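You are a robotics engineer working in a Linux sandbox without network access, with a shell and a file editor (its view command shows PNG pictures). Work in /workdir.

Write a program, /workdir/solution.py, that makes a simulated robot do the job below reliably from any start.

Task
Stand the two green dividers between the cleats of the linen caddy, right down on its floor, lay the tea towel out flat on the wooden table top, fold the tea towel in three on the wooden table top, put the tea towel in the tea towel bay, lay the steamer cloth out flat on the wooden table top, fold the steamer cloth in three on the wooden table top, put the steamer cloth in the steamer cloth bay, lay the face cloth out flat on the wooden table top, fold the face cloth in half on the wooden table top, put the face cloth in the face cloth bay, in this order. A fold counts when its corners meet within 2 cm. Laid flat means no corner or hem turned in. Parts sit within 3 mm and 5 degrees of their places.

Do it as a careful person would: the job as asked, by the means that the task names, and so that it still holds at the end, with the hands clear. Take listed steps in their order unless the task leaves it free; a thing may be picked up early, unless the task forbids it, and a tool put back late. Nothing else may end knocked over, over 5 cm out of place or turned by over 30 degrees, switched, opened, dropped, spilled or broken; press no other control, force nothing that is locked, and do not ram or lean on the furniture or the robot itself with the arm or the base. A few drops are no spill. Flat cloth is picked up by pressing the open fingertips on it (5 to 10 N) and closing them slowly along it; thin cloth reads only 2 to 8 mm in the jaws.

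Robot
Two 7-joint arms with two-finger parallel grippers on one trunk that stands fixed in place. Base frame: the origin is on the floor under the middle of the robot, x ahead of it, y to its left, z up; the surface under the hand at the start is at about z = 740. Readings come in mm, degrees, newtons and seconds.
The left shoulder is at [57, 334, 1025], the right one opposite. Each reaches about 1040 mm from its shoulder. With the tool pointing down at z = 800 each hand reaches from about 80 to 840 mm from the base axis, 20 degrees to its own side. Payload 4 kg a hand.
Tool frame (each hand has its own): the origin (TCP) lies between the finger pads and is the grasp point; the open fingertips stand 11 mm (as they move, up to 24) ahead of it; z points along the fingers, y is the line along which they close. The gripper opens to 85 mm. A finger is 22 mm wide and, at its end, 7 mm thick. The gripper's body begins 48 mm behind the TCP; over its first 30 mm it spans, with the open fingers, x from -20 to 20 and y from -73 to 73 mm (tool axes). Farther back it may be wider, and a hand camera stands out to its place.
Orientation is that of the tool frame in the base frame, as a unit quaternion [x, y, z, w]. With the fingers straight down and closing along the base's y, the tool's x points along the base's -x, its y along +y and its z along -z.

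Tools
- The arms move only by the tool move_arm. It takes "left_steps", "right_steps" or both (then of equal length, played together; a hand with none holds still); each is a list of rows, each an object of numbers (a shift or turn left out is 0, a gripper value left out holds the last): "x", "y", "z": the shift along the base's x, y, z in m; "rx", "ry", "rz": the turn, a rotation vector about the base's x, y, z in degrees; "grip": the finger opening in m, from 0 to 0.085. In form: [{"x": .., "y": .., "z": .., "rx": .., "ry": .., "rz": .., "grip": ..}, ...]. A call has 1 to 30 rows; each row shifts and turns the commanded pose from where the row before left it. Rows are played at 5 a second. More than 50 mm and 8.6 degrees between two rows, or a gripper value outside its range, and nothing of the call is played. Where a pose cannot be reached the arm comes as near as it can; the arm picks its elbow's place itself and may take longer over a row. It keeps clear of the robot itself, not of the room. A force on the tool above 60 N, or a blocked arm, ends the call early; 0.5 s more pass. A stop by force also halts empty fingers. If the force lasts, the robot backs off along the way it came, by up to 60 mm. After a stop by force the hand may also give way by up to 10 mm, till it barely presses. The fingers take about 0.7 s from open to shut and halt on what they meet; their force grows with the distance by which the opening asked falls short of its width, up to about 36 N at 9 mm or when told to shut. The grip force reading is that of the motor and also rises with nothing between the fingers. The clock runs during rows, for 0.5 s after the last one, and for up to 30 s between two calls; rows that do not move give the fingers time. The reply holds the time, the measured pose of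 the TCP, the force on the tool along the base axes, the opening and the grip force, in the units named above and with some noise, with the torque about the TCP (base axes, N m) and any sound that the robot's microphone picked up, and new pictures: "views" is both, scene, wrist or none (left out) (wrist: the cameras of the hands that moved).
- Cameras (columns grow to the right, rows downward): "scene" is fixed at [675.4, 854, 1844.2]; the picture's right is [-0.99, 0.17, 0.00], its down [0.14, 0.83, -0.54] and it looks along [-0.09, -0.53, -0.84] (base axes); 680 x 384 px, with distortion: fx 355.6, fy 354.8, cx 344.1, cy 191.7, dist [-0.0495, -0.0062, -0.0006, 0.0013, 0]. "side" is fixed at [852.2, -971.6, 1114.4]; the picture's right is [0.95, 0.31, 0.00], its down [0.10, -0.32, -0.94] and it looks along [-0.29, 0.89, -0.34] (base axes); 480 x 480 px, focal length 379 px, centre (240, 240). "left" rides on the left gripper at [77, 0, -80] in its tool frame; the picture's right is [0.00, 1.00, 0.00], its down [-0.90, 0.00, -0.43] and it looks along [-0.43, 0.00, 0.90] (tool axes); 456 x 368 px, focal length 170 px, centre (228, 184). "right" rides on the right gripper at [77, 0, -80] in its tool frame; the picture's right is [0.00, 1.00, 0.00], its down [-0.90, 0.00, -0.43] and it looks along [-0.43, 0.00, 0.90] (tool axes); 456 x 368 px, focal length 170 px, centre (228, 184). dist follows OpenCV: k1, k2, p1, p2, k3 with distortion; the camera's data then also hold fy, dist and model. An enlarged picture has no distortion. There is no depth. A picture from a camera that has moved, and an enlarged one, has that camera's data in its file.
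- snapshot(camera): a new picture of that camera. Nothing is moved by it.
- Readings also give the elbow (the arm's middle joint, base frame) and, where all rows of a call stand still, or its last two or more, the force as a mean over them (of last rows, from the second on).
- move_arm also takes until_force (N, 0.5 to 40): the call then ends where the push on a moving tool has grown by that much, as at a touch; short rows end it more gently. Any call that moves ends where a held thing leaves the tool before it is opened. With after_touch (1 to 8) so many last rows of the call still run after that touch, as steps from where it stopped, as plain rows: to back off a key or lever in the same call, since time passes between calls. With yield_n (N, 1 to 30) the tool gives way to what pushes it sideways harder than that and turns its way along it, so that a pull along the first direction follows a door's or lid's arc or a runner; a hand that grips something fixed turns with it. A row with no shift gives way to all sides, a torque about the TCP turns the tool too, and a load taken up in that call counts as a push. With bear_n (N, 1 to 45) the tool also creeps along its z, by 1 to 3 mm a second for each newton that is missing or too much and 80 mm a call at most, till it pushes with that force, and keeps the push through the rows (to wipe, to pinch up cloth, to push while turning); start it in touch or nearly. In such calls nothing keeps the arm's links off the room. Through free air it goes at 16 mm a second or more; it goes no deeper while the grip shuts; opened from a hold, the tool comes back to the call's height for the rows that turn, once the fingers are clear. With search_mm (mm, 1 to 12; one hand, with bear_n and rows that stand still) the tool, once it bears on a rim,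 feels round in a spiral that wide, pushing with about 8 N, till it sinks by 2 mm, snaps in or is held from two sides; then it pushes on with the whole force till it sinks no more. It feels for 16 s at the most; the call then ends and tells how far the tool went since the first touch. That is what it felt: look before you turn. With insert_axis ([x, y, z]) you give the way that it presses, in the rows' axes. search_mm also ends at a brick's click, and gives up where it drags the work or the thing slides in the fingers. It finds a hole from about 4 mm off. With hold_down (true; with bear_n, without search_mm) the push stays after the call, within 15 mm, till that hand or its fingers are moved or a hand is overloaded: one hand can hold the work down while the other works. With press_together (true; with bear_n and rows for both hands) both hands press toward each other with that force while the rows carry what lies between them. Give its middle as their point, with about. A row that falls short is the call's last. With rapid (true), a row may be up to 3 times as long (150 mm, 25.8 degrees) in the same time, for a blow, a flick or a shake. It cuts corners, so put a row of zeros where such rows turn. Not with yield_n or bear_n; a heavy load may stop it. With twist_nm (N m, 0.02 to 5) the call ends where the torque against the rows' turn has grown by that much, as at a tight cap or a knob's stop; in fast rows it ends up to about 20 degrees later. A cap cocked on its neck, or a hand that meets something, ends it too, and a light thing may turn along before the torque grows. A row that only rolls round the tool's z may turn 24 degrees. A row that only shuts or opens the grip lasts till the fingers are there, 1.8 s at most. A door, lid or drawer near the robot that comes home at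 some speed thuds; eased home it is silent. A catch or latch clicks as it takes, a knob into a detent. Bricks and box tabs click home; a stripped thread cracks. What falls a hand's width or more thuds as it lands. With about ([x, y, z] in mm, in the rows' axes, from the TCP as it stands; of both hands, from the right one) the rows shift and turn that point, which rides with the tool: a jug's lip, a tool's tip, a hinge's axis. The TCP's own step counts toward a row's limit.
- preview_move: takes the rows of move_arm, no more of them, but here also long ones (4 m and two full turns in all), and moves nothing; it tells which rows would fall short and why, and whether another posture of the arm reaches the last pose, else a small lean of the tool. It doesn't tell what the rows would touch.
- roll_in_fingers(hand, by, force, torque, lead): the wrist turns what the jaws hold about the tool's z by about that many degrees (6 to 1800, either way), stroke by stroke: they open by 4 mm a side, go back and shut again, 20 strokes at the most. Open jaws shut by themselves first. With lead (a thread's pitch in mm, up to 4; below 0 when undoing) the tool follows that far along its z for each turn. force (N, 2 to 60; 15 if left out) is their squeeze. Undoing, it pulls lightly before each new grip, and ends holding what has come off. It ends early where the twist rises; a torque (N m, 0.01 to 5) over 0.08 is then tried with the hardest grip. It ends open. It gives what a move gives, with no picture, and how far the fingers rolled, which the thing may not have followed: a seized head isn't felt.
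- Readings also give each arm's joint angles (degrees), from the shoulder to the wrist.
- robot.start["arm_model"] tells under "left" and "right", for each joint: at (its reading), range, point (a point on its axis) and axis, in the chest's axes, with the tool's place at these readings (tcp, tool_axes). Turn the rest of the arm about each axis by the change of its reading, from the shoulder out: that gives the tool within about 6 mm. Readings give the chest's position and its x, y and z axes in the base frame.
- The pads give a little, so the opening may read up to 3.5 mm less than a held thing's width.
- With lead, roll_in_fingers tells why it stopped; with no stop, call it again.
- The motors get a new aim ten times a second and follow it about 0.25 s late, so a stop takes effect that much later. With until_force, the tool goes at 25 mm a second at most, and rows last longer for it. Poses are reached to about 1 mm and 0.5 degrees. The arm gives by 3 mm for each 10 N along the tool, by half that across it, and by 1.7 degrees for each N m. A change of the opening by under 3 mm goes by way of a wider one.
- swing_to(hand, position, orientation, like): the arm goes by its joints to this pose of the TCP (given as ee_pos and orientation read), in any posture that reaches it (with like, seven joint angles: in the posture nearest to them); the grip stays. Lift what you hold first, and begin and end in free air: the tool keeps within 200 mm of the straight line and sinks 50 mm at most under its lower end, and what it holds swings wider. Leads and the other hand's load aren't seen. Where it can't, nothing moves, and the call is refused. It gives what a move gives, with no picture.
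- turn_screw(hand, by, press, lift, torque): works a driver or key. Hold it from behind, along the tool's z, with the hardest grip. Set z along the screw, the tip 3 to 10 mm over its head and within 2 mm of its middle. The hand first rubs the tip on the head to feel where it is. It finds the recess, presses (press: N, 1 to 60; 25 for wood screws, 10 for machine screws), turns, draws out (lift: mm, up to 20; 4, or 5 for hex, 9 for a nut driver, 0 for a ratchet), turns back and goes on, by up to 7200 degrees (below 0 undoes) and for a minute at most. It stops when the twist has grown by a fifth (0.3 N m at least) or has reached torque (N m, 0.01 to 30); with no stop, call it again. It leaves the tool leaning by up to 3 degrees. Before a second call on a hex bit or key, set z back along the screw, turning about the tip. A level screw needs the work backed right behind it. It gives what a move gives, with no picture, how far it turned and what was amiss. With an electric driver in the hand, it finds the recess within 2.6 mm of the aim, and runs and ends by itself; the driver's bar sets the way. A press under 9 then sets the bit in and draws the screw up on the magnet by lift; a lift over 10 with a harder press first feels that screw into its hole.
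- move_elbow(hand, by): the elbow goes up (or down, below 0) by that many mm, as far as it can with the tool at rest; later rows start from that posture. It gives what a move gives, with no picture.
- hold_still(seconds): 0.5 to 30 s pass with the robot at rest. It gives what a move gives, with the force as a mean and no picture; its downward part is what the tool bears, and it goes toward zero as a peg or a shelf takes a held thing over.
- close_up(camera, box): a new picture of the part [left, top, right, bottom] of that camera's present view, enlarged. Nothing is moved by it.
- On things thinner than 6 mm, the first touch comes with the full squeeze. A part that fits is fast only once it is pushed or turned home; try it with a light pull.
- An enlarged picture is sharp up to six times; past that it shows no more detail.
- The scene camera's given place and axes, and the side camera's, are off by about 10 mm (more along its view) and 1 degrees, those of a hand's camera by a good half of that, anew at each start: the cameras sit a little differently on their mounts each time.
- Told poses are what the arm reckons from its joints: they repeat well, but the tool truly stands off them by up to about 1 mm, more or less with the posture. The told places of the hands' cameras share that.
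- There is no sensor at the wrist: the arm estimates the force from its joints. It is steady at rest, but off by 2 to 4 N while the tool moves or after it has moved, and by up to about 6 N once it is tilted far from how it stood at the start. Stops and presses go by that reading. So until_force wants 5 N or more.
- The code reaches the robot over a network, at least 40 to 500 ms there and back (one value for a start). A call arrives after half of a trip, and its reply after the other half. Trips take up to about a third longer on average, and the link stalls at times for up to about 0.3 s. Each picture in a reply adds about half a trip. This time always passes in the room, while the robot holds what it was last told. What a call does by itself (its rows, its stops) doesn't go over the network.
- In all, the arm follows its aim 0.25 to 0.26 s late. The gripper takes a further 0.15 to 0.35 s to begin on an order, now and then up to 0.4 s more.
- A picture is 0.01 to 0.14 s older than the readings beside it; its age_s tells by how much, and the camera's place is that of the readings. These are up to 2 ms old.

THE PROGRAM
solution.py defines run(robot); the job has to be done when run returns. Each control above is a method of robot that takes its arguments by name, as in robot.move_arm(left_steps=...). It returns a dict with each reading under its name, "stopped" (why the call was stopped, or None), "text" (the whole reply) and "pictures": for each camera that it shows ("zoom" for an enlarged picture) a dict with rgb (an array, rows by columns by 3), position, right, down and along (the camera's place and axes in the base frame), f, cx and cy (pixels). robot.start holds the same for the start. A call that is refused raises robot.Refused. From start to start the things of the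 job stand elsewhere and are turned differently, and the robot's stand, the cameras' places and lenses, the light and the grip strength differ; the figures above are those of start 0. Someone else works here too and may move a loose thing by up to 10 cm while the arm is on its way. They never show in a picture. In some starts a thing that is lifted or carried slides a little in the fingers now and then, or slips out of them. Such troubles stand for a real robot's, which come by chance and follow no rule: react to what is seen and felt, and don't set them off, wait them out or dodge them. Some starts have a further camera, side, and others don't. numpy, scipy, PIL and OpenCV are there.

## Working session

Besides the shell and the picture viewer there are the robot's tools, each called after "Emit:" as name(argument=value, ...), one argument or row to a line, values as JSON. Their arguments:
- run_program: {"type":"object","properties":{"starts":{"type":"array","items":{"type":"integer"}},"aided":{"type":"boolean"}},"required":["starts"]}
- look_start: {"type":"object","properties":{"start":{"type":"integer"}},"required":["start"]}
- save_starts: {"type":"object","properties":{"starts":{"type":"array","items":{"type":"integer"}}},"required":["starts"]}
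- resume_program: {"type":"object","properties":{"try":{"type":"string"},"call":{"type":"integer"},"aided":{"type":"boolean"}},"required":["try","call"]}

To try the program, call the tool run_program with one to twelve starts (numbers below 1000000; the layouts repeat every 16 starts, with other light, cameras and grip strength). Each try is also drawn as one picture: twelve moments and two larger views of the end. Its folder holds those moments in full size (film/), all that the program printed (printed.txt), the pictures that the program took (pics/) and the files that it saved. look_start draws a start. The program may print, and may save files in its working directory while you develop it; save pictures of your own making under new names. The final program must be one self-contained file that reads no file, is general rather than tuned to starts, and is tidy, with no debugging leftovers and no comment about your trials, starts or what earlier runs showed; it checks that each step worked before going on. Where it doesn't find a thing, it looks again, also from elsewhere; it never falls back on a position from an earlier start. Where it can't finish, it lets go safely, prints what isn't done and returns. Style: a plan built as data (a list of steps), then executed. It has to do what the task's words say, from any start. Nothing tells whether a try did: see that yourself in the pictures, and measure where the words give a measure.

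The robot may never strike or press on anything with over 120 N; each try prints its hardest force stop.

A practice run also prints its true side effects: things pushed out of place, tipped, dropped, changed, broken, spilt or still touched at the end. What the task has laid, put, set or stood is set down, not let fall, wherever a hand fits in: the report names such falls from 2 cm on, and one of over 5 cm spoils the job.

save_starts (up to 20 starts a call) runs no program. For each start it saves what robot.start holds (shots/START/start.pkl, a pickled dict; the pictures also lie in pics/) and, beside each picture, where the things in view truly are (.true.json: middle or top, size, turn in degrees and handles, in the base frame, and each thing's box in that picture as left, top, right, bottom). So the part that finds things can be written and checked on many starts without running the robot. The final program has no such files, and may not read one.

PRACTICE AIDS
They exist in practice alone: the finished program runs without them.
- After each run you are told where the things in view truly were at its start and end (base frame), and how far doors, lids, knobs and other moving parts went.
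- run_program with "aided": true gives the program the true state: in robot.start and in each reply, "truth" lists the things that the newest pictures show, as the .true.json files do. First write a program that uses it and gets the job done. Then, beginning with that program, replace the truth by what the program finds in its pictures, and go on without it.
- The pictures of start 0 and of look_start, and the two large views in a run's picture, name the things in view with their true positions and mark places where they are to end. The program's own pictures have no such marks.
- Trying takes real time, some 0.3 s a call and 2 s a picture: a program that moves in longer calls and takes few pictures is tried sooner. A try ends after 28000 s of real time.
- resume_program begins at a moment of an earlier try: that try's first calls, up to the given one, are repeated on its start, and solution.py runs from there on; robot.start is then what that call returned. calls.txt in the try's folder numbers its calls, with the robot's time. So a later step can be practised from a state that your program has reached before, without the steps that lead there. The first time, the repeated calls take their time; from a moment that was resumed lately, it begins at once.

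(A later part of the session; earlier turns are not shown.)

```bash
cd /workdir; cat dev/p2_view.py dev/p3_bench.py
```

```text
# ---------------------------------------------------------------- pictures

HAND_OUTLINE = [(0.0, 0.66), (0.42, 0.66), (0.28, 0.42), (0.26, 0.12), (0.56, 0.12), (0.92, 0.42), (1.6, 0.62), (1.6, 1.3), (0.0, 1.3)]

WOOD, PINE, GREEN, BLUE, PINK, GREY = range(6)
COLOURS = np.array([(0.29, -0.24, 0.0), (0.13, -0.42, 0.10), (-0.33, -0.30, -0.08),
                    (-0.28, 0.25, 0.0), (0.38, 0.09, 0.08), (0.01, -0.01, 0.14)], np.float32)


def disc(radius):
    return cv2.getStructuringElement(cv2.MORPH_ELLIPSE, (2 * round(radius) + 1,) * 2)


def morph(mask, operation, radius):
    return cv2.morphologyEx(mask.astype(np.uint8), operation, disc(radius)) > 0


def blobs(mask):
    """The connected parts of a mask, largest first."""
    _, labels, stats, _ = cv2.connectedComponentsWithStats(mask.astype(np.uint8))
    return (labels == 1 + k for k in np.argsort(-stats[1:, cv2.CC_STAT_AREA]))


def nearest(values, centres):
    return np.argmin([((values - centre) ** 2).sum(-1) for centre in centres], 0)


class Box(namedtuple("Box", "centre angle size")):
    """A rectangle on the table; its first size runs along the heading angle."""

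    def point(self, local):
        along = bearing(self.angle)
        return self.centre + np.asarray(local, float) @ [along, across(along)]

    def local(self, xy):
        along = bearing(self.angle)
        return (xy - self.centre) @ np.transpose([along, across(along)])

    def holds(self, xy, margin=0.0):
        return np.all(np.abs(self.local(xy)) < np.array(self.size) / 2 + margin, axis=-1)

    def corners(self, margin=0.0):
        return self.point(np.array([(-1, -1), (1, -1), (1, 1), (-1, 1)]) * (np.array(self.size) / 2 + margin))


class View:
    """One picture with the geometry of its hand camera; mount is the correction of the camera's told place."""

    def __init__(self, picture, mount, opening=85.0):
        self.picture, self.opening = picture, opening
        told = Rotation.from_matrix(np.transpose([picture[k] for k in ("right", "down", "along")]))
        self.axes = (told * Rotation.from_rotvec(mount[3:], degrees=True)).as_matrix()
        self.eye = picture["position"] + told.apply(mount[:3])
        self.focal = picture["f"]
        self.centre = np.array([picture["cx"], picture["cy"]]) - 0.5

    def pixels(self, points):
        local = (np.asarray(points, float) - self.eye) @ self.axes
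        return local[..., :2] / np.maximum(local[..., 2:], 1.0) * self.focal + self.centre

    def on_level(self, pixels, z):
        slopes = (np.asarray(pixels, float) - self.centre) / self.focal
        rays = np.concatenate([slopes, np.ones_like(slopes[..., :1])], -1) @ self.axes.T
        return (self.eye + rays * (z - self.eye[2]) / rays[..., 2:])[..., :2]

    def clear_part(self):
        """The pixels that the hand's own fingers do not cover."""
        clear = np.ones(self.picture["rgb"].shape[:2], np.uint8)
        outline = np.array(HAND_OUTLINE if self.opening > 80 else [(0.0, 0.08), (0.56, 0.08), *HAND_OUTLINE[5:]])
        for side in (1, -1):
            cv2.fillPoly(clear, [np.int32(outline * (side, 1) * self.focal + self.centre)], 0)
        return cv2.erode(clear, disc(1), borderValue=0)


class Plan:
    """A view redrawn as a map of one level: rows run along x, columns along y."""

    def __init__(self, view, low, high, z, cell=1.0):
        self.view, self.low, self.z, self.cell = view, np.array(low, float), z, cell
        xs, ys = (np.arange(a, b, cell) for a, b in zip(low, high))
        grid = np.stack(np.broadcast_arrays(xs[:, None], ys[None, :], z), -1)
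        where = view.pixels(grid).astype(np.float32)
        self.rgb = cv2.remap(view.picture["rgb"], where, None, cv2.INTER_CUBIC)
        self.seen = cv2.remap(view.clear_part(), where, None, cv2.INTER_NEAREST) > 0

    def xy(self, cells):
        """Base-frame places of (column, row) cells."""
        return self.low + np.asarray(cells, float)[..., ::-1] * self.cell

    def cells(self, xy):
        return ((np.asarray(xy, float) - self.low) / self.cell)[..., ::-1]

    def places(self, mask):
        return self.xy(np.argwhere(mask)[:, ::-1])

    def inside(self, polygon):
        return cv2.fillPoly(np.zeros(self.seen.shape, np.uint8), [np.int32(np.round(self.cells(polygon)))], 1) > 0

    def sample(self, image, xy):
        return cv2.remap(image.astype(np.float32), self.cells(xy).astype(np.float32), None, cv2.INTER_LINEAR)

    @cached_property
    def classes(self):
        """The nearest of COLOURS for each cell, -1 where unseen; the colours adapt to the light of this picture."""
        logs = np.log(cv2.GaussianBlur(self.rgb.astype(np.float32), (0, 0), 0.8) + 4)
        colour = np.stack([logs[..., 0] - logs[..., 1], logs[..., 2] - logs[..., 1], 0.25 * (logs.mean(-1) - 4.6)], -1)
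        sample, centres = colour[self.seen][::17], COLOURS.copy()
        for _ in range(3):
            labels = nearest(sample, centres)
            for k in range(len(centres)):
                if (labels == k).sum() * self.cell ** 2 > 300:
                    centres[k] = COLOURS[k] + np.clip(np.median(sample[labels == k], 0) - COLOURS[k], -0.09, 0.09)
        return np.where(self.seen, nearest(colour, centres), -1)

    def fit(self, image, box, patches, reaches):
        """Shift and turn a box until its patches (middle, size) frame bright parts of the image; also tells the share of each side that fits."""
        points, normals = [], []
        for (middle, size), axis, side in itertools.product(patches, (0, 1), (-1, 1)):
            normal = side * np.eye(2)[axis]
            for share in np.linspace(-0.35, 0.35, 9):
                points.append(middle + (normal / 2 + share * np.eye(2)[1 - axis]) * size)
                normals.append(normal)
        points, normals = np.array(points), np.array(normals)
        terms = np.c_[normals, np.radians(points[:, 0] * normals[:, 1] - points[:, 1] * normals[:, 0]), np.abs(normals)]
        for reach in reaches:
            steps = np.arange(-reach, reach + 0.1, 0.5)
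            profiles = self.sample(cv2.GaussianBlur(image.astype(np.float32), (0, 0), 1.0), box.point(points[:, None] + steps[:, None] * normals[:, None]))
            fall = -np.gradient(profiles, axis=1)
            weights = np.maximum(fall - 0.6 * fall.max(1, keepdims=True), 0) + 1e-9
            offsets = weights @ steps / weights.sum(1)
            result = least_squares(lambda change: terms @ change - offsets, np.zeros(5), loss="soft_l1", f_scale=0.5)
            box = box._replace(centre=box.point(result.x[:2]), angle=box.angle + result.x[2])
        fits = (np.abs(result.fun) < 1.2) & (fall.max(1) > 0.25 * np.median(fall.max(1))) & (np.abs(result.x[3:]).max() < 4.5)
        return box, fits.reshape(len(patches), 4, -1).mean((0, 2))

    def grain(self):
        grey = np.log(self.rgb.astype(np.float32).sum(-1) + 30)
        return cv2.GaussianBlur(grey, (0, 0), 1.0) - cv2.GaussianBlur(grey, (0, 0), 5.0)


def grain_matches(one, other, surface, search):
    """Places in two plans of equal extent at which the same patch of wood grain shows."""
    half = 20
    grains = [p.grain() for p in (one, other)]
    bare = [cv2.erode(np.uint8(morph(np.isin(p.classes, surface), cv2.MORPH_CLOSE, 2)), np.ones((2 * half + 15,) * 2), borderValue=0) for p in (one, other)]
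    room = half + search
    pairs = []
    for r, c in itertools.product(*(range(room, n - room, half) for n in one.seen.shape)):
        if bare[0][r, c] and bare[1][r, c]:
            fit = cv2.matchTemplate(grains[1][r - room:r + room, c - room:c + room], grains[0][r - half:r + half, c - half:c + half], cv2.TM_CCOEFF_NORMED)
            _, best, _, (u, v) = cv2.minMaxLoc(fit)
            if best > 0.5 and 0 < u < 2 * search and 0 < v < 2 * search:
                peak = [(a - b) / (2 * (a + b - 2 * best) - 1e-9) for a, b in (fit[v, [u - 1, u + 1]], fit[[v - 1, v + 1], u])]
                pairs.append([(c, r), (c + u - search + peak[0], r + v - search + peak[1])])
    return one.xy(np.reshape(pairs, (-1, 2, 2)) - 0.5)


def camera_mount(pictures, low, high, z, surface):
    """The correction of a hand camera's place that makes the table look the same in all these pictures."""
    mount = np.zeros(6)
    for search in (22, 4):
        plans = [Plan(View(p, mount), low, high, z, 1.3) for p in pictures]
        links = []
        for pair in itertools.combinations(range(len(plans)), 2):
            places = grain_matches(plans[pair[0]], plans[pair[1]], surface, search)
            links.append([(k, plans[k].view.pixels(np.insert(places[:, side], 2, z, 1))) for side, k in enumerate(pair)])

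        def misfit(trial):
            views = [View(p, trial) for p in pictures]
            gaps = [views[i].on_level(a, z) - views[j].on_level(b, z) for (i, a), (j, b) in links]
            return np.r_[np.concatenate(gaps).ravel(), trial / (6, 6, 6, 0.7, 0.7, 0.7)]

        for scale in (5.0, 1.0):
            mount = least_squares(misfit, mount, loss="cauchy", f_scale=scale, x_scale=(6, 6, 6, 1, 1, 1)).x
    if (np.abs(misfit(mount)) < 1).sum() < 120:
        raise Trouble("too little of the table shows to true the hand camera on it")
    return mount


# ---------------------------------------------------------------- the table and the caddy

CADDY_SIZE, CADDY_FLOOR, CADDY_RIM, CLEAT_HEIGHT = (481.0, 316.0), 6.0, 45.0, 33.0
DIVIDER_TOP, DIVIDER_HEIGHT = np.array([298.0, 12.0]), 43.0
SLOTS = {"far": 68.5, "near": -61.5}
Marks = namedtuple("Marks", "colour height patches")
LABELS = Marks(GREY, CADDY_FLOOR, [(np.array([along, 0.0]), np.array([32.0, 150.0])) for along in (-149.3, 3.6, 153.1)])
SEATED_DIVIDERS = Marks(GREEN, CADDY_FLOOR + DIVIDER_HEIGHT, [(np.array([along, 0.0]), DIVIDER_TOP[::-1]) for along in SLOTS.values()])
ROOM = ((130.0, -620.0), (1100.0, 1020.0))
COUNTER_CORNER = (40.0, 265.0)
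CAMERA = (77.0, 0.0, -80.0)


def find_table(plans):
    """The near right and far left corners of the wooden top in plans of equal extent."""
    wood = np.sum([p.classes == WOOD for p in plans], 0) > 0.5 * np.sum([p.seen for p in plans], 0)
    top = next(blobs(morph(wood, cv2.MORPH_OPEN, 4)), None)
    if top is None or top.sum() * plans[0].cell ** 2 < 1e5:
        raise Trouble("no wooden table top in view")
    rows, columns = (np.flatnonzero(top.sum(axis) * plans[0].cell > 70) for axis in (1, 0))
    return plans[0].xy((columns[0], rows[0])), plans[0].xy((columns[-1], rows[-1]))


def find_caddy(view, z, marks):
    """The caddy, placed by the white labels on its floor or by the dividers in it; None if they do not show."""
    plan = Plan(view, *ROOM, z + marks.height, 3.0)
    marked = np.float32(plan.classes == marks.colour)
    ground = np.float32(plan.classes == PINE if marks is LABELS else plan.seen & (plan.classes != marks.colour))
    best = (0.0, None)
    for angle in range(-18, 19, 2):
        inner, border = np.zeros((2, 151, 151), np.float32)
        for middle, size in marks.patches:
            patch = Box(turned(middle, angle), angle, size)
            for stencil, margin in ((inner, 0), (border, 15)):
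                cv2.fillPoly(stencil, [np.int32(patch.corners(margin)[:, ::-1] / plan.cell + 75.5)], 1)
        border -= inner
        score = cv2.filter2D(marked, -1, inner / inner.sum()) * cv2.filter2D(ground, -1, border / border.sum())
        _, peak, _, cell = cv2.minMaxLoc(score)
        if peak > best[0]:
            best = (peak, Box(plan.xy(cell), angle, CADDY_SIZE))
    if best[0] < (0.25 if marks is LABELS else 0.45):
        return None
    plan = Plan(view, best[1].centre - 240, best[1].centre + 240, z + marks.height, 0.8)
    if marks is LABELS:
        caddy, shares = plan.fit(plan.rgb[..., 2], best[1], marks.patches, (7, 4, 3))
        return caddy if shares.mean() > 0.55 else None
    return plan.fit(plan.classes == GREEN, best[1], marks.patches, (14, 12))[0]


class Bench:
    """Knows the table and the caddy, and takes the hands and their cameras about over them."""

    def __init__(self, robot):
        self.robot = robot
        self.arms = Arms(robot)
        self.mount = {hand: np.zeros(6) for hand in HANDS}
        self.z = 740.0
        self.low, self.high = np.array(ROOM)
        self.caddy = None
        self.last_lay = {}
        self.places, self.creases = {}, {}
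        self.misses, self.doubted = [], np.zeros(2)

    def stances(self, hand, tips, yaw, grip=None, level=False):
        """The poses with the fingertips here, the most upright first; level keeps both tips equally high."""
        axis = at(across(bearing(yaw if level else self.arms.azimuth(hand, tips))), 0)
        for lean in sorted(range(-32, 33 if tips[2] < self.z + 60 else 57, 4), key=abs):
            rot = Rotation.from_rotvec(-lean * axis, degrees=True) * tool(yaw)
            pose = Pose(tips + 11 * abs(math.sin(math.radians(lean))) * UP - TIP * rot.apply(UP), rot, grip)
            if self.arms.slack(hand, pose) > 0 and self.clear(pose):
                yield pose

    def stance(self, hand, tips, yaw, grip=None, level=False):
        return next(self.stances(hand, tips, yaw, grip, level), None)

    def within_reach(self, hand, pose):
        """The pose itself, or one that leans enough to put the fingertips in the same place."""
        return pose if self.arms.slack(hand, pose) > -8 else self.stance(hand, tips_of(pose), yaw_of(pose), pose.grip) or pose

    def clear(self, pose):
        """Whether the hand's body stays off the table and off the counter at the table's near left corner."""
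        (x, y, z), radius = balls(pose)[2:].T, HAND_BALLS[2:, 3]
        at_counter = (x - radius < self.low[0] + COUNTER_CORNER[0]) & (y + radius > self.high[1] - COUNTER_CORNER[1])
        return not np.any(at_counter & (z - radius < self.z + 260) | (z - radius < self.z + 15))

    def on_table(self, xy, margin):
        """Whether a place is on the table and this far from the caddy."""
        return bool(np.all((self.low + 4 < xy) & (xy < self.high - 4))) and not self.caddy.holds(xy, margin)

    def approach(self, hand, goal, height):
        """Waypoints from where the hand is, not lower than this height on the way, to the goal."""
        start = self.arms.aim[hand]
        height = min(height, max(start.pos[2], goal.pos[2]) + length((goal.pos - start.pos)[:2]) / 2)
        first = self.within_reach(hand, raised(start, max(height - start.pos[2], 0)))
        last = self.within_reach(hand, raised(goal, max(height - goal.pos[2], 0), goal.grip))
        twists = [wrap(yaw_of(p) - self.arms.azimuth(hand, p.pos)) for p in (start, goal)]
        middle = between(first, last, 0.5)
        if abs(twists[0] - twists[1]) > 140 or self.arms.slack(hand, middle) < 0:
            tips = tips_of(middle)
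            middle = self.stance(hand, tips, self.arms.azimuth(hand, tips) + np.mean(twists)) or middle
        return [start, first, middle._replace(grip=goal.grip), last, goal]

    def travel(self, goals, height=120.0):
        """Take hands through free air to these poses, together or in turn so that they keep apart."""
        routes = {hand: self.approach(hand, goal, self.z + height) for hand, goal in goals.items()}
        for order in ([list(goals)], [[h] for h in goals], [[h] for h in reversed(goals)]):
            now, gaps = dict(self.arms.aim), []
            for group in order:
                gaps.append(self.arms.path_gap({h: routes[h] if h in group else [now[h]] * 5 for h in HANDS}))
                now.update({h: goals[h] for h in group})
            if min(gaps) > min(0.0, self.arms.gap(self.arms.aim) - 1):
                for group in order:
                    self.arms.go({hand: routes[hand][1:] for hand in group})
                return
        if all(length(self.arms.aim[h].pos - self.rest(h).pos) < 10 for h in HANDS):
            raise Trouble("the hands would meet")
        self.arms.go({hand: self.approach(hand, self.rest(hand), self.z + height)[1:] for hand in HANDS})
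        self.travel(goals, height)

    def rest(self, hand):
        """A pose in which the hand is out of the other's way."""
        side = self.caddy.centre[1] + (-20 if hand == "right" else 680)
        return Pose(np.array([self.caddy.centre[0] - 40, side, self.z + 230]), tool(0, 10))

    def camera_over(self, hand, xy, height, yaw=0.0, pitch=5.0):
        """A pose with the hand's camera this high over a place, or as near to it as the arm reaches."""
        outward = bearing(self.arms.azimuth(hand, xy))
        for nudge, lean in itertools.product((0, -40, 40, -80, 80, -140, 140, -220, -320, -450), (0, 7, -7, 14, 21, 28)):
            rot = Rotation.from_rotvec(-lean * at(across(outward), 0), degrees=True) * tool(yaw, pitch)
            pose = Pose(at(xy + nudge * outward, self.z + height) - rot.apply(CAMERA), rot, 85.0)
            if self.arms.slack(hand, pose) > 0 and self.clear(pose):
                return pose
        raise Trouble("no place to look from")

    def view(self, hand, around=None):
        """A new picture of the hand's camera, enlarged to these points if any are given."""
        if around is None:
            return View(self.robot.snapshot(camera=hand)["pictures"][hand], self.mount[hand], self.arms.opening(hand))
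        pose = self.arms.measured(hand)
        slopes = (around - pose.pos - pose.rot.apply(CAMERA)) @ pose.rot.apply([(0, 1, 0), (-0.9, 0, -0.43), (-0.43, 0, 0.9)]).T
        pixels = slopes[:, :2] / slopes[:, 2:] * 170 + (228, 184)
        half = min(max(np.ptp(pixels, axis=0) / (456, 368)) / 2 + 0.02, 0.5) * np.array([456, 368])
        middle = np.clip((pixels.min(0) + pixels.max(0)) / 2, half, (456, 368) - half)
        box = [round(v) for v in (*(middle - half), *(middle + half))]
        return View(self.robot.close_up(camera=hand, box=box)["pictures"]["zoom"], self.mount[hand])

    def survey(self):
        """Find the table and the caddy, and true each hand camera on pictures from several sides."""
        starts = {"left": (520, 400), "right": (520, -250)}
        for hand in HANDS:
            self.arms.swing(hand, Pose(at(starts[hand], self.z + 390), tool(0, 18)))
        views = {hand: [self.view(hand)] for hand in HANDS}
        self.low, self.high = find_table([Plan(views[h][0], *ROOM, self.z, 4.0) for h in HANDS])
        self.caddy = find_caddy(views["right"][0], self.z, LABELS)
        if self.caddy is None:
            self.search_caddy(LABELS)
        centres = {"left": self.caddy.centre + (20, 640), "right": self.caddy.centre}
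        for offset, height, yaw, pitch in (((20, 60), 330, 75, 15), ((-90, 0), 300, 0, 25), ((70, -60), 310, -75, 15)):
            self.travel({hand: self.camera_over(hand, centres[hand] + offset, height, yaw, pitch) for hand in HANDS})
            for hand in HANDS:
                views[hand].append(self.view(hand))
        self.feel_table(Plan(views["left"][2], self.low, self.high, self.z, 4.0))
        floor = self.caddy.corners(20)
        areas = {"left": ((self.low[0], floor[:, 1].max()), self.high, self.z, (WOOD,)),
                 "right": (floor.min(0), floor.max(0), self.z + CADDY_FLOOR, (PINE, GREY))}
        for hand in HANDS:
            self.mount[hand] = camera_mount([v.picture for v in views[hand]], *areas[hand])
        self.low, self.high = find_table([Plan(View(v.picture, self.mount[h]), *ROOM, self.z, 4.0) for h in HANDS for v in views[h]])

    def feel_table(self, plan):
        """Touch a bare spot of the table to learn its height."""
        room = cv2.distanceTransform(np.pad(np.uint8(plan.classes == WOOD), 1), cv2.DIST_L2, 3)[1:-1, 1:-1] * plan.cell
        spots = plan.places(room > min(70, 0.8 * room.max()))
        spot = spots[np.argmin(np.linalg.norm(spots - self.arms.aim["left"].pos[:2], axis=1))]
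        above = self.stance("left", at(spot, self.z + 22), yaw_of(self.arms.aim["left"]), 0.0)
        self.travel({"left": above})
        if self.arms.move({"left": raised(above, -50)}, 25, until_force=7):
            raise Trouble("the table is not where it seemed")
        self.z = tips_of(self.arms.measured("left"))[2]
        self.arms.go({"left": raised(above, 150)})

    def search_caddy(self, marks):
        """Look for the caddy with the right hand, from more than one place if need be; gives the view that shows it."""
        first = self.caddy.centre if self.caddy else np.array([560.0, -200.0])
        for offset, height, yaw in (((0, 0), 340, 90), ((0, 0), 450, 0), ((0, 120), 480, 0), ((0, -120), 480, 0)):
            self.travel({"right": self.camera_over("right", first + offset, height, yaw, 8)})
            view = self.view("right")
            caddy = find_caddy(view, self.z, marks)
            if caddy:
                self.caddy = caddy
                return view
        raise Trouble("the caddy is not to be found")

    def free_hands(self):
        """Set down whatever is still held, and lift the hands."""
        for hand in HANDS:
            now = self.arms.aim[hand]
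            if self.arms.holds(hand):
                self.arms.move({hand: raised(now, self.z - tips_of(now)[2])}, 25, until_force=8)
                self.arms.move({hand: Pose(grip=30.0)})
            now = self.arms.aim[hand]
            if tips_of(now)[2] < self.z + 60:
                self.arms.move({hand: self.within_reach(hand, raised(now, 70))}, 120)
```

```bash
cd /workdir; cat dev/p4_dividers.py; cat dev/folds.py dev/foldstat.py dev/seq.py dev/ed.py
```

```text
# ---------------------------------------------------------------- dividers

def loose_dividers(bench, view):
    """The green bars outside the caddy, each as wide as it looks at the height of a standing divider's top."""
    plan = Plan(view, (bench.low[0] - 60, bench.caddy.centre[1]), bench.high, bench.z + DIVIDER_HEIGHT, 2.0)
    green = morph(plan.classes == GREEN, cv2.MORPH_OPEN, 1)
    glint = morph(green, cv2.MORPH_DILATE, 5) & (plan.classes == GREY)
    mask = (green | glint) & ~plan.inside(bench.caddy.corners(2))
    points, depths = plan.places(mask), cv2.distanceTransform(np.uint8(mask), cv2.DIST_L2, 5)[mask] * plan.cell
    bars, weights = [], depths.copy()
    for _ in range(4):
        lines = []
        for angle in range(180):
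            counts = np.histogram(points @ across(bearing(angle)), np.arange(-1501, 1502, 2), weights=weights)[0]
            counts = np.convolve(counts, [1, 2, 3, 3, 3, 2, 1], "same")
            lines.append((counts.max(), angle, 2 * counts.argmax() - 1500))
        strength, angle, offset = max(lines)
        line = Box(offset * across(bearing(angle)), angle, DIVIDER_TOP)
        along, aside = line.local(points).T
        filled = np.histogram(along[np.abs(aside) < 5], np.arange(-1502, 1503, 4))[0] > 2
        score = np.convolve(filled, np.r_[[-2] * 3, 0, [1] * 73, 0, [-2] * 3], "same")
        if score.max() > 25 and strength > 1200:
            middle = line.point((4 * np.median(np.flatnonzero(score == score.max())) - 1500, 0))
            bars.append(Box(middle, angle, (DIVIDER_TOP[0], 2 * np.percentile(depths[np.abs(aside) < 5], 75))))
        weights[np.abs(aside) < 25] = 0
    return bars


def misalignment(bar, other):
    return abs(bar.local(other.centre)[1]) + 2 * abs(wrap(bar.angle - other.angle, 180))


def upper_face(bench, bar, size, height):
    """A face of this size at this height, measured exactly from right over the bar; None if the bar shows no such face."""
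    z, frame = bench.z + height, bar.corners(25)
    plan = Plan(bench.view("right", np.insert(frame, 2, z, 1)), frame.min(0), frame.max(0), z, 0.6)
    greenness = np.log((plan.rgb[..., 1] + 4.0) / (plan.rgb[..., 0] + 4.0))
    face, shares = plan.fit(greenness, bar._replace(size=size), [(np.zeros(2), size)], (14, 5, 3))
    return face if shares.min() > 0.5 else None


def spot_divider(bench):
    """Bring the right camera straight over a loose divider that stands and give its top; a fallen one is righted first."""
    lookouts = [Box(bench.caddy.point(p), 0.0, DIVIDER_TOP) for p in ((-30, 235), (-30, 380), (-30, 60), (120, 330))]
    bars, fallen = loose_dividers(bench, bench.view("right")), []
    for _ in range(14):
        if not bars and not lookouts:
            break
        aim = bars[0] if bars else lookouts.pop(0)
        aim = aim._replace(angle=15 + wrap(aim.angle - 15, 180))
        bench.travel({"right": bench.camera_over("right", aim.point((50, 0)), 305 if bars else 420, aim.angle, 12)})
        bars = sorted(loose_dividers(bench, bench.view("right")), key=lambda bar: misalignment(aim, bar))
        if not bars or misalignment(aim, bars[0]) > 12 or length(aim.centre - bars[0].centre) > 30:
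            continue
        bar = bars.pop(0)
        bar = bar._replace(angle=aim.angle + wrap(bar.angle - aim.angle, 180))
        if bar.size[1] < 22:
            if top := upper_face(bench, bar, DIVIDER_TOP, DIVIDER_HEIGHT):
                return top
            bars.append(bar)
        elif not bars or any(misalignment(bar, other) < 20 for other in fallen):
            if not stand_up(bench, bar):
                draw_clear(bench, bar)
            bars = [bar]
        else:
            fallen.append(bar)
            bars.append(bar)
    raise Trouble("no loose divider is to be found standing")


def divider_grasp(bench, hand, tips, angle):
    """The hand's pose on a divider, and the one rolled just enough to be in reach; the divider follows that roll."""
    for roll, pitch in sorted(itertools.product(range(-12, 13, 4), range(-32, 33, 4)), key=lambda lean: 8 * abs(lean[0]) + abs(lean[1])):
        rot = tool(angle, pitch)
        level = Pose(tips + 11 * abs(math.sin(math.radians(pitch))) * UP - TIP * rot.apply(UP), rot)
        grasp = pivoted(level, tips, at(bearing(angle), 0), roll)
        if bench.arms.slack(hand, grasp) > 0 and bench.clear(grasp):
            return level, grasp
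    raise Trouble("the divider is out of reach")


def shut_on(arms, hand, grasp, width):
    """Go down over a divider and grip it; tells whether it reads this wide, and lets go if not."""
    opening, above = arms.grip[hand], arms.aim[hand]
    if arms.move({hand: grasp}, 25, until_force=7):
        arms.settle(hand, grasp)
        arms.move({hand: [Pose(grip=0.0), Pose()]})
    if abs(arms.opening(hand) - width) < 4:
        return True
    arms.go({hand: [Pose(grip=opening), above]})
    return False


def draw_clear(bench, bar):
    """Press on a divider that leans on something or lies close by it, and draw it away from the caddy."""
    way = across(bearing(bar.angle))
    way *= math.copysign(1, way @ (bar.centre - bench.caddy.centre))
    touch, _ = divider_grasp(bench, "right", at(bar.centre + way * (bar.size[1] / 2 - 9), bench.z + 4), bar.angle)
    bench.travel({"right": raised(touch, 55, 0.0)})
    if not bench.arms.move({"right": touch}, 25, until_force=7):
        bench.arms.move({"right": shifted(bench.arms.aim["right"], at(45 * way, 0))}, 30, bear_n=6)
    bench.arms.go({"right": raised(bench.arms.aim["right"], 70)})


def stand_up(bench, bar):
    """Hand a divider that lies flat from the right hand to the left, each leaning halfway, and stand it where it lay."""
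    arms, thickness = bench.arms, DIVIDER_TOP[1]
    face = upper_face(bench, bar, np.array([DIVIDER_TOP[0], DIVIDER_HEIGHT]), thickness)
    if not (face and all(bench.on_table(face.point((40, side * 38)), 3) for side in (-1, 1))):
        return False
    lying, _ = divider_grasp(bench, "right", at(face.point((40, 0)), bench.z + 1), face.angle)
    standing, _ = divider_grasp(bench, "left", at(face.point((-65, 0)), bench.z + 24), face.angle)
    bench.travel({"right": raised(lying, 25, 57.0)})
    if not shut_on(arms, "right", lying, DIVIDER_HEIGHT):
        return False

    def aloft(pose, height, roll):
        middle = at(face.centre, bench.z + height / 2)
        pose = pivoted(pivoted(pose, middle, UP, -face.angle), middle, (1, 0, 0), roll)
        return shifted(pose, at((500, face.centre[1] + 40), bench.z + 110) - middle)

    giving, taking = aloft(lying, thickness, 45), aloft(standing, DIVIDER_HEIGHT, -45)
    backed = {hand: shifted(pose, -45 * pose.rot.apply(UP)) for hand, pose in (("right", giving), ("left", taking))}
    arms.go({"right": [raised(lying, 70), giving]}, 150)
    arms.go({"left": bench.approach("left", backed["left"]._replace(grip=30.0), bench.z + 200)[1:]})
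    if not shut_on(arms, "left", taking, thickness):
        arms.go({"left": bench.rest("left")})
        arms.go({"right": [raised(lying, 70), raised(lying, 15)]}, 150)
        raise Trouble("the left hand missed the divider")
    arms.go({"right": [Pose(grip=62.0), Pose(), backed["right"], bench.rest("right")]}, 150)
    arms.go({"left": [raised(standing, 70), raised(standing, 15)]}, 150)
    arms.move({"left": raised(standing, -4)}, 25, until_force=8)
    arms.go({"left": [Pose(grip=30.0), raised(standing, 70)]})
    bench.travel({"left": bench.rest("left")})
    return True


def pick_divider(bench):
    """Grip a loose divider by its middle; gives its top as it stood and the hand's two poses on it."""
    top = spot_divider(bench)
    level, grasp = divider_grasp(bench, "right", at(top.centre, bench.z + 24), top.angle)
    if bench.caddy.holds(top.centre, 36):
        grasp = shifted(grasp, at(2.5 * across(bearing(bench.caddy.angle)), 0))
    bench.travel({"right": raised(grasp, 32, 23.0)})
    bench.arms.settle("right", raised(grasp, 28))
    if green_share(bench.view("right"), [at(top.point((along, 0)), bench.z + DIVIDER_HEIGHT) for along in range(-90, 31, 5)]) < 0.6:
        raise Trouble("the divider has been moved")
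    if not shut_on(bench.arms, "right", grasp, DIVIDER_TOP[1]):
        raise Trouble("the fingers missed the divider")
    return top, level, grasp


def green_share(view, points):
    """How many of these points in space look green, as a share."""
    red, green, _ = cv2.remap(view.picture["rgb"], np.float32(view.pixels([points])), None, cv2.INTER_LINEAR)[0].T + 4.0
    return float(np.mean(green > 1.15 * red))


def way_into_slot(bench, seat, floor):
    """Poses that feel the held divider in, leaning so that an edge leads: one end to the wall, then its side to the cleats."""
    lengthwise, sideways = (at(bearing(bench.caddy.angle + turn), 0) for turn in (90, 0))
    options = []
    for side, lean in itertools.product((-1, 1), (20, 14)):
        leaning = pivoted(seat, floor + side * DIVIDER_TOP[1] / 2 * sideways, lengthwise, side * lean)
        slanted = pivoted(leaning, floor + DIVIDER_TOP[0] / 2 * lengthwise, sideways, -2.2)
        steps = [(slanted, -3, -3, 12), (slanted, -3, -3, 0), (slanted, 2, -3, 0), (leaning, 1.6, -3, 2), (leaning, 1.2, -3, -2.5),
                 (leaning, 1.2, 2, -2.5), (seat, 1.2, 1.6, -2.5), (seat, 1.2, 1.6, -8)]
        steps = [shifted(pose, along * lengthwise + side * aside * sideways + (CLEAT_HEIGHT + height) * UP) for pose, along, aside, height in steps]
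        options.append((min(bench.arms.slack("right", steps[0]), 10) + lean / 10, steps))
    return max(options, key=lambda option: option[0])[1]


def is_seated(bench, slot):
    """Whether a divider shows in this slot from wall to wall and, pressed on its top, proves to stand on the floor."""
    view, z = bench.search_caddy(LABELS), bench.z + CADDY_FLOOR + DIVIDER_HEIGHT
    for end in (-1, 1):
        if green_share(view, [at(bench.caddy.point((SLOTS[slot] + aside, end * along)), z) for along in range(70, 145, 6) for aside in (-2, 2)]) < 0.4:
            return False
    touch = bench.stance("right", at(bench.caddy.point((SLOTS[slot], 0)), z), bench.caddy.angle, 0.0, level=True)
    bench.travel({"right": raised(touch, 24, 0.0)})
    bench.arms.move({"right": raised(touch, -8)}, 25, until_force=10)
    height = bench.arms.measured("right").pos[2] - touch.pos[2]
    bench.arms.go({"right": raised(touch, 70)})
    return abs(height) < 2.5


def seat_divider(bench, slot):
    """Stand a loose divider between a pair of cleats, down on the caddy's floor."""
    arms = bench.arms
    if is_seated(bench, slot):
        return
    top, level, grasp = pick_divider(bench)
    turn = Rotation.from_euler("z", bench.caddy.angle + math.copysign(90, top.angle + 30) - top.angle, degrees=True)
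    floor = at(bench.caddy.point((SLOTS[slot], 0)), bench.z + CADDY_FLOOR)
    seat = Pose(floor + turn.apply(level.pos - at(top.centre, bench.z)), turn * level.rot)
    entry, *way = way_into_slot(bench, seat, floor)
    if arms.move({"right": [raised(grasp, 62), raised(entry, 6), entry]}, 200):
        arms.settle("right", entry)
        if arms.move({"right": way[:5]}, 20, until_force=14) and arms.move({"right": way[5:]}, 20, until_force=14):
            arms.move({"right": raised(way[-1], 5 - CLEAT_HEIGHT)}, 20, until_force=14)
    seated = arms.measured("right").pos[2] < seat.pos[2] + 8 and arms.opening("right") > 8
    if not seated and arms.opening("right") > 8:
        upright = raised(way[-1], arms.aim["right"].pos[2] - way[-1].pos[2] + 1)
        arms.move({"right": [upright, raised(seat, 56)]}, 40)
        arms.go({"right": [raised(grasp, 62), raised(grasp, 24)]}, 200)
        arms.move({"right": raised(grasp, -3)}, 25, until_force=9)
    arms.go({"right": [Pose(grip=30.0), raised(arms.aim["right"], 70)]})
    if not (seated and is_seated(bench, slot)):
        raise Trouble("the divider did not go down between the cleats")
import pickle,sys,glob,numpy as np,itertools
def mism(name,c):
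    c=np.array(c,float)[:,:2]
    if 'face' in name:
        best=min(((np.linalg.norm(c[a]-c[b]),np.linalg.norm(c[x]-c[y])) for a,b,x,y in ((0,1,2,3),(0,3,1,2),(0,2,1,3))),key=max)
        return 'meet %d %d'%best
    return 'sides %s'%[round(np.linalg.norm(c[k]-c[k-1])) for k in range(4)]
for f in sorted(glob.glob('/workdir/runs/%s_start*/looks.pkl'%sys.argv[1])):
    D=pickle.load(open(f,'rb')); k=f.split('start')[1].split('/')[0]
    for i,d in enumerate(D):
        if d['step'] in('fold','stow') and d['truth'] and d['truth']['lies_open']<0.7 and (len(sys.argv)<3 or sys.argv[2] in d['name']):
            if d['step']=='stow' and not d['bay']: continue
            print(k,i,d['name'][:3],d['step'],'o%.2f'%d['truth']['lies_open'],mism(d['name'],d['truth']['own_corners']),str(np.array(d['truth']['own_corners']).astype(int).tolist()).replace(' ',''))
exec(open('/workdir/dev/looks.py').read().split("if __name__")[0])
rows=[]
for run in sys.argv[1:]:
  for f in sorted(glob.glob('/workdir/runs/%s_start*/looks.pkl'%run)):
    D=pickle.load(open(f,'rb')); k=f.split('start')[1].split('/')[0]
    for i,d in enumerate(D[:-1]):
        if d.get('op')=='fold' and d['acts'] and D[i+1]['step']=='fold' and D[i+1]['truth']['lies_open']<0.7:
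            e=D[i+1]; way=np.mean([a[2] for a in d['acts'][0][0]],0); c0=np.array(d['truth']['own_corners'])[:,:2]; c1=np.array(e['truth']['own_corners'])[:,:2]
            o=np.argsort(c0@way); side=across(way); far=sorted(o[2:],key=lambda j:c0[j]@side); near=sorted(o[:2],key=lambda j:c0[j]@side)
            cl,s0=shape_of(d); _,s1=shape_of(e); L=(c0[far]-c0[near])@way
            fr=s1.frame; q=np.argsort(fr@way); ff=fr[sorted(q[2:],key=lambda j:fr[j]@side)]; fn=fr[sorted(q[:2],key=lambda j:fr[j]@side)]
            r=lambda v:'%4d %4d'%tuple(np.round(v))
            rows.append((cl.name[:3],'%s.%-2d L %s | bottom hem moved %s | hem-hem %s | outline beyond bottom hem %s | behind top hem %s | sideways %s'%(k,i,r(L),r((c1[far]-c0[far])@way),r((c1[far]-c1[near])@way),r((ff-c1[far])@way),r((c1[near]-fn)@way),r((c1[near]-c0[near]-c1[far]+c0[far])@side))))
for r in sorted(rows): print(*r)
import pickle,sys,glob
for f in sorted(glob.glob('/workdir/runs/%s_start*/looks.pkl'%sys.argv[1])):
    D=pickle.load(open(f,'rb')); out=[]; last=None
    for i,d in enumerate(D):
        if d['name']!=last: out.append('|%s@%d'%(d['name'][:3],i)); last=d['name']
        op={'hang_by_tip':'T','hang_by_tip_over':'O','hang_by_hem':'H','pinch_out':'p','stroke_out':'s','fold':'F','stow':'P','take_out':'X',None:'.'}.get(d.get('op'),'?')
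        miss='*' if d['acts'] and op not in 's' and min(d['acts'][0][2])<0.5 else ''
        out.append('%s%s%s'%(round(100*d['truth']['lies_open']) if d['truth'] else '',op,miss))
    print(f.split('start')[1].split('/')[0],' '.join(out))
def sub(f, a, b):
    f = '/workdir/dev/' + f + '.py'; s = open(f).read(); assert s.count(a) == 1, (f, a, s.count(a)); open(f, 'w').write(s.replace(a, b))
```

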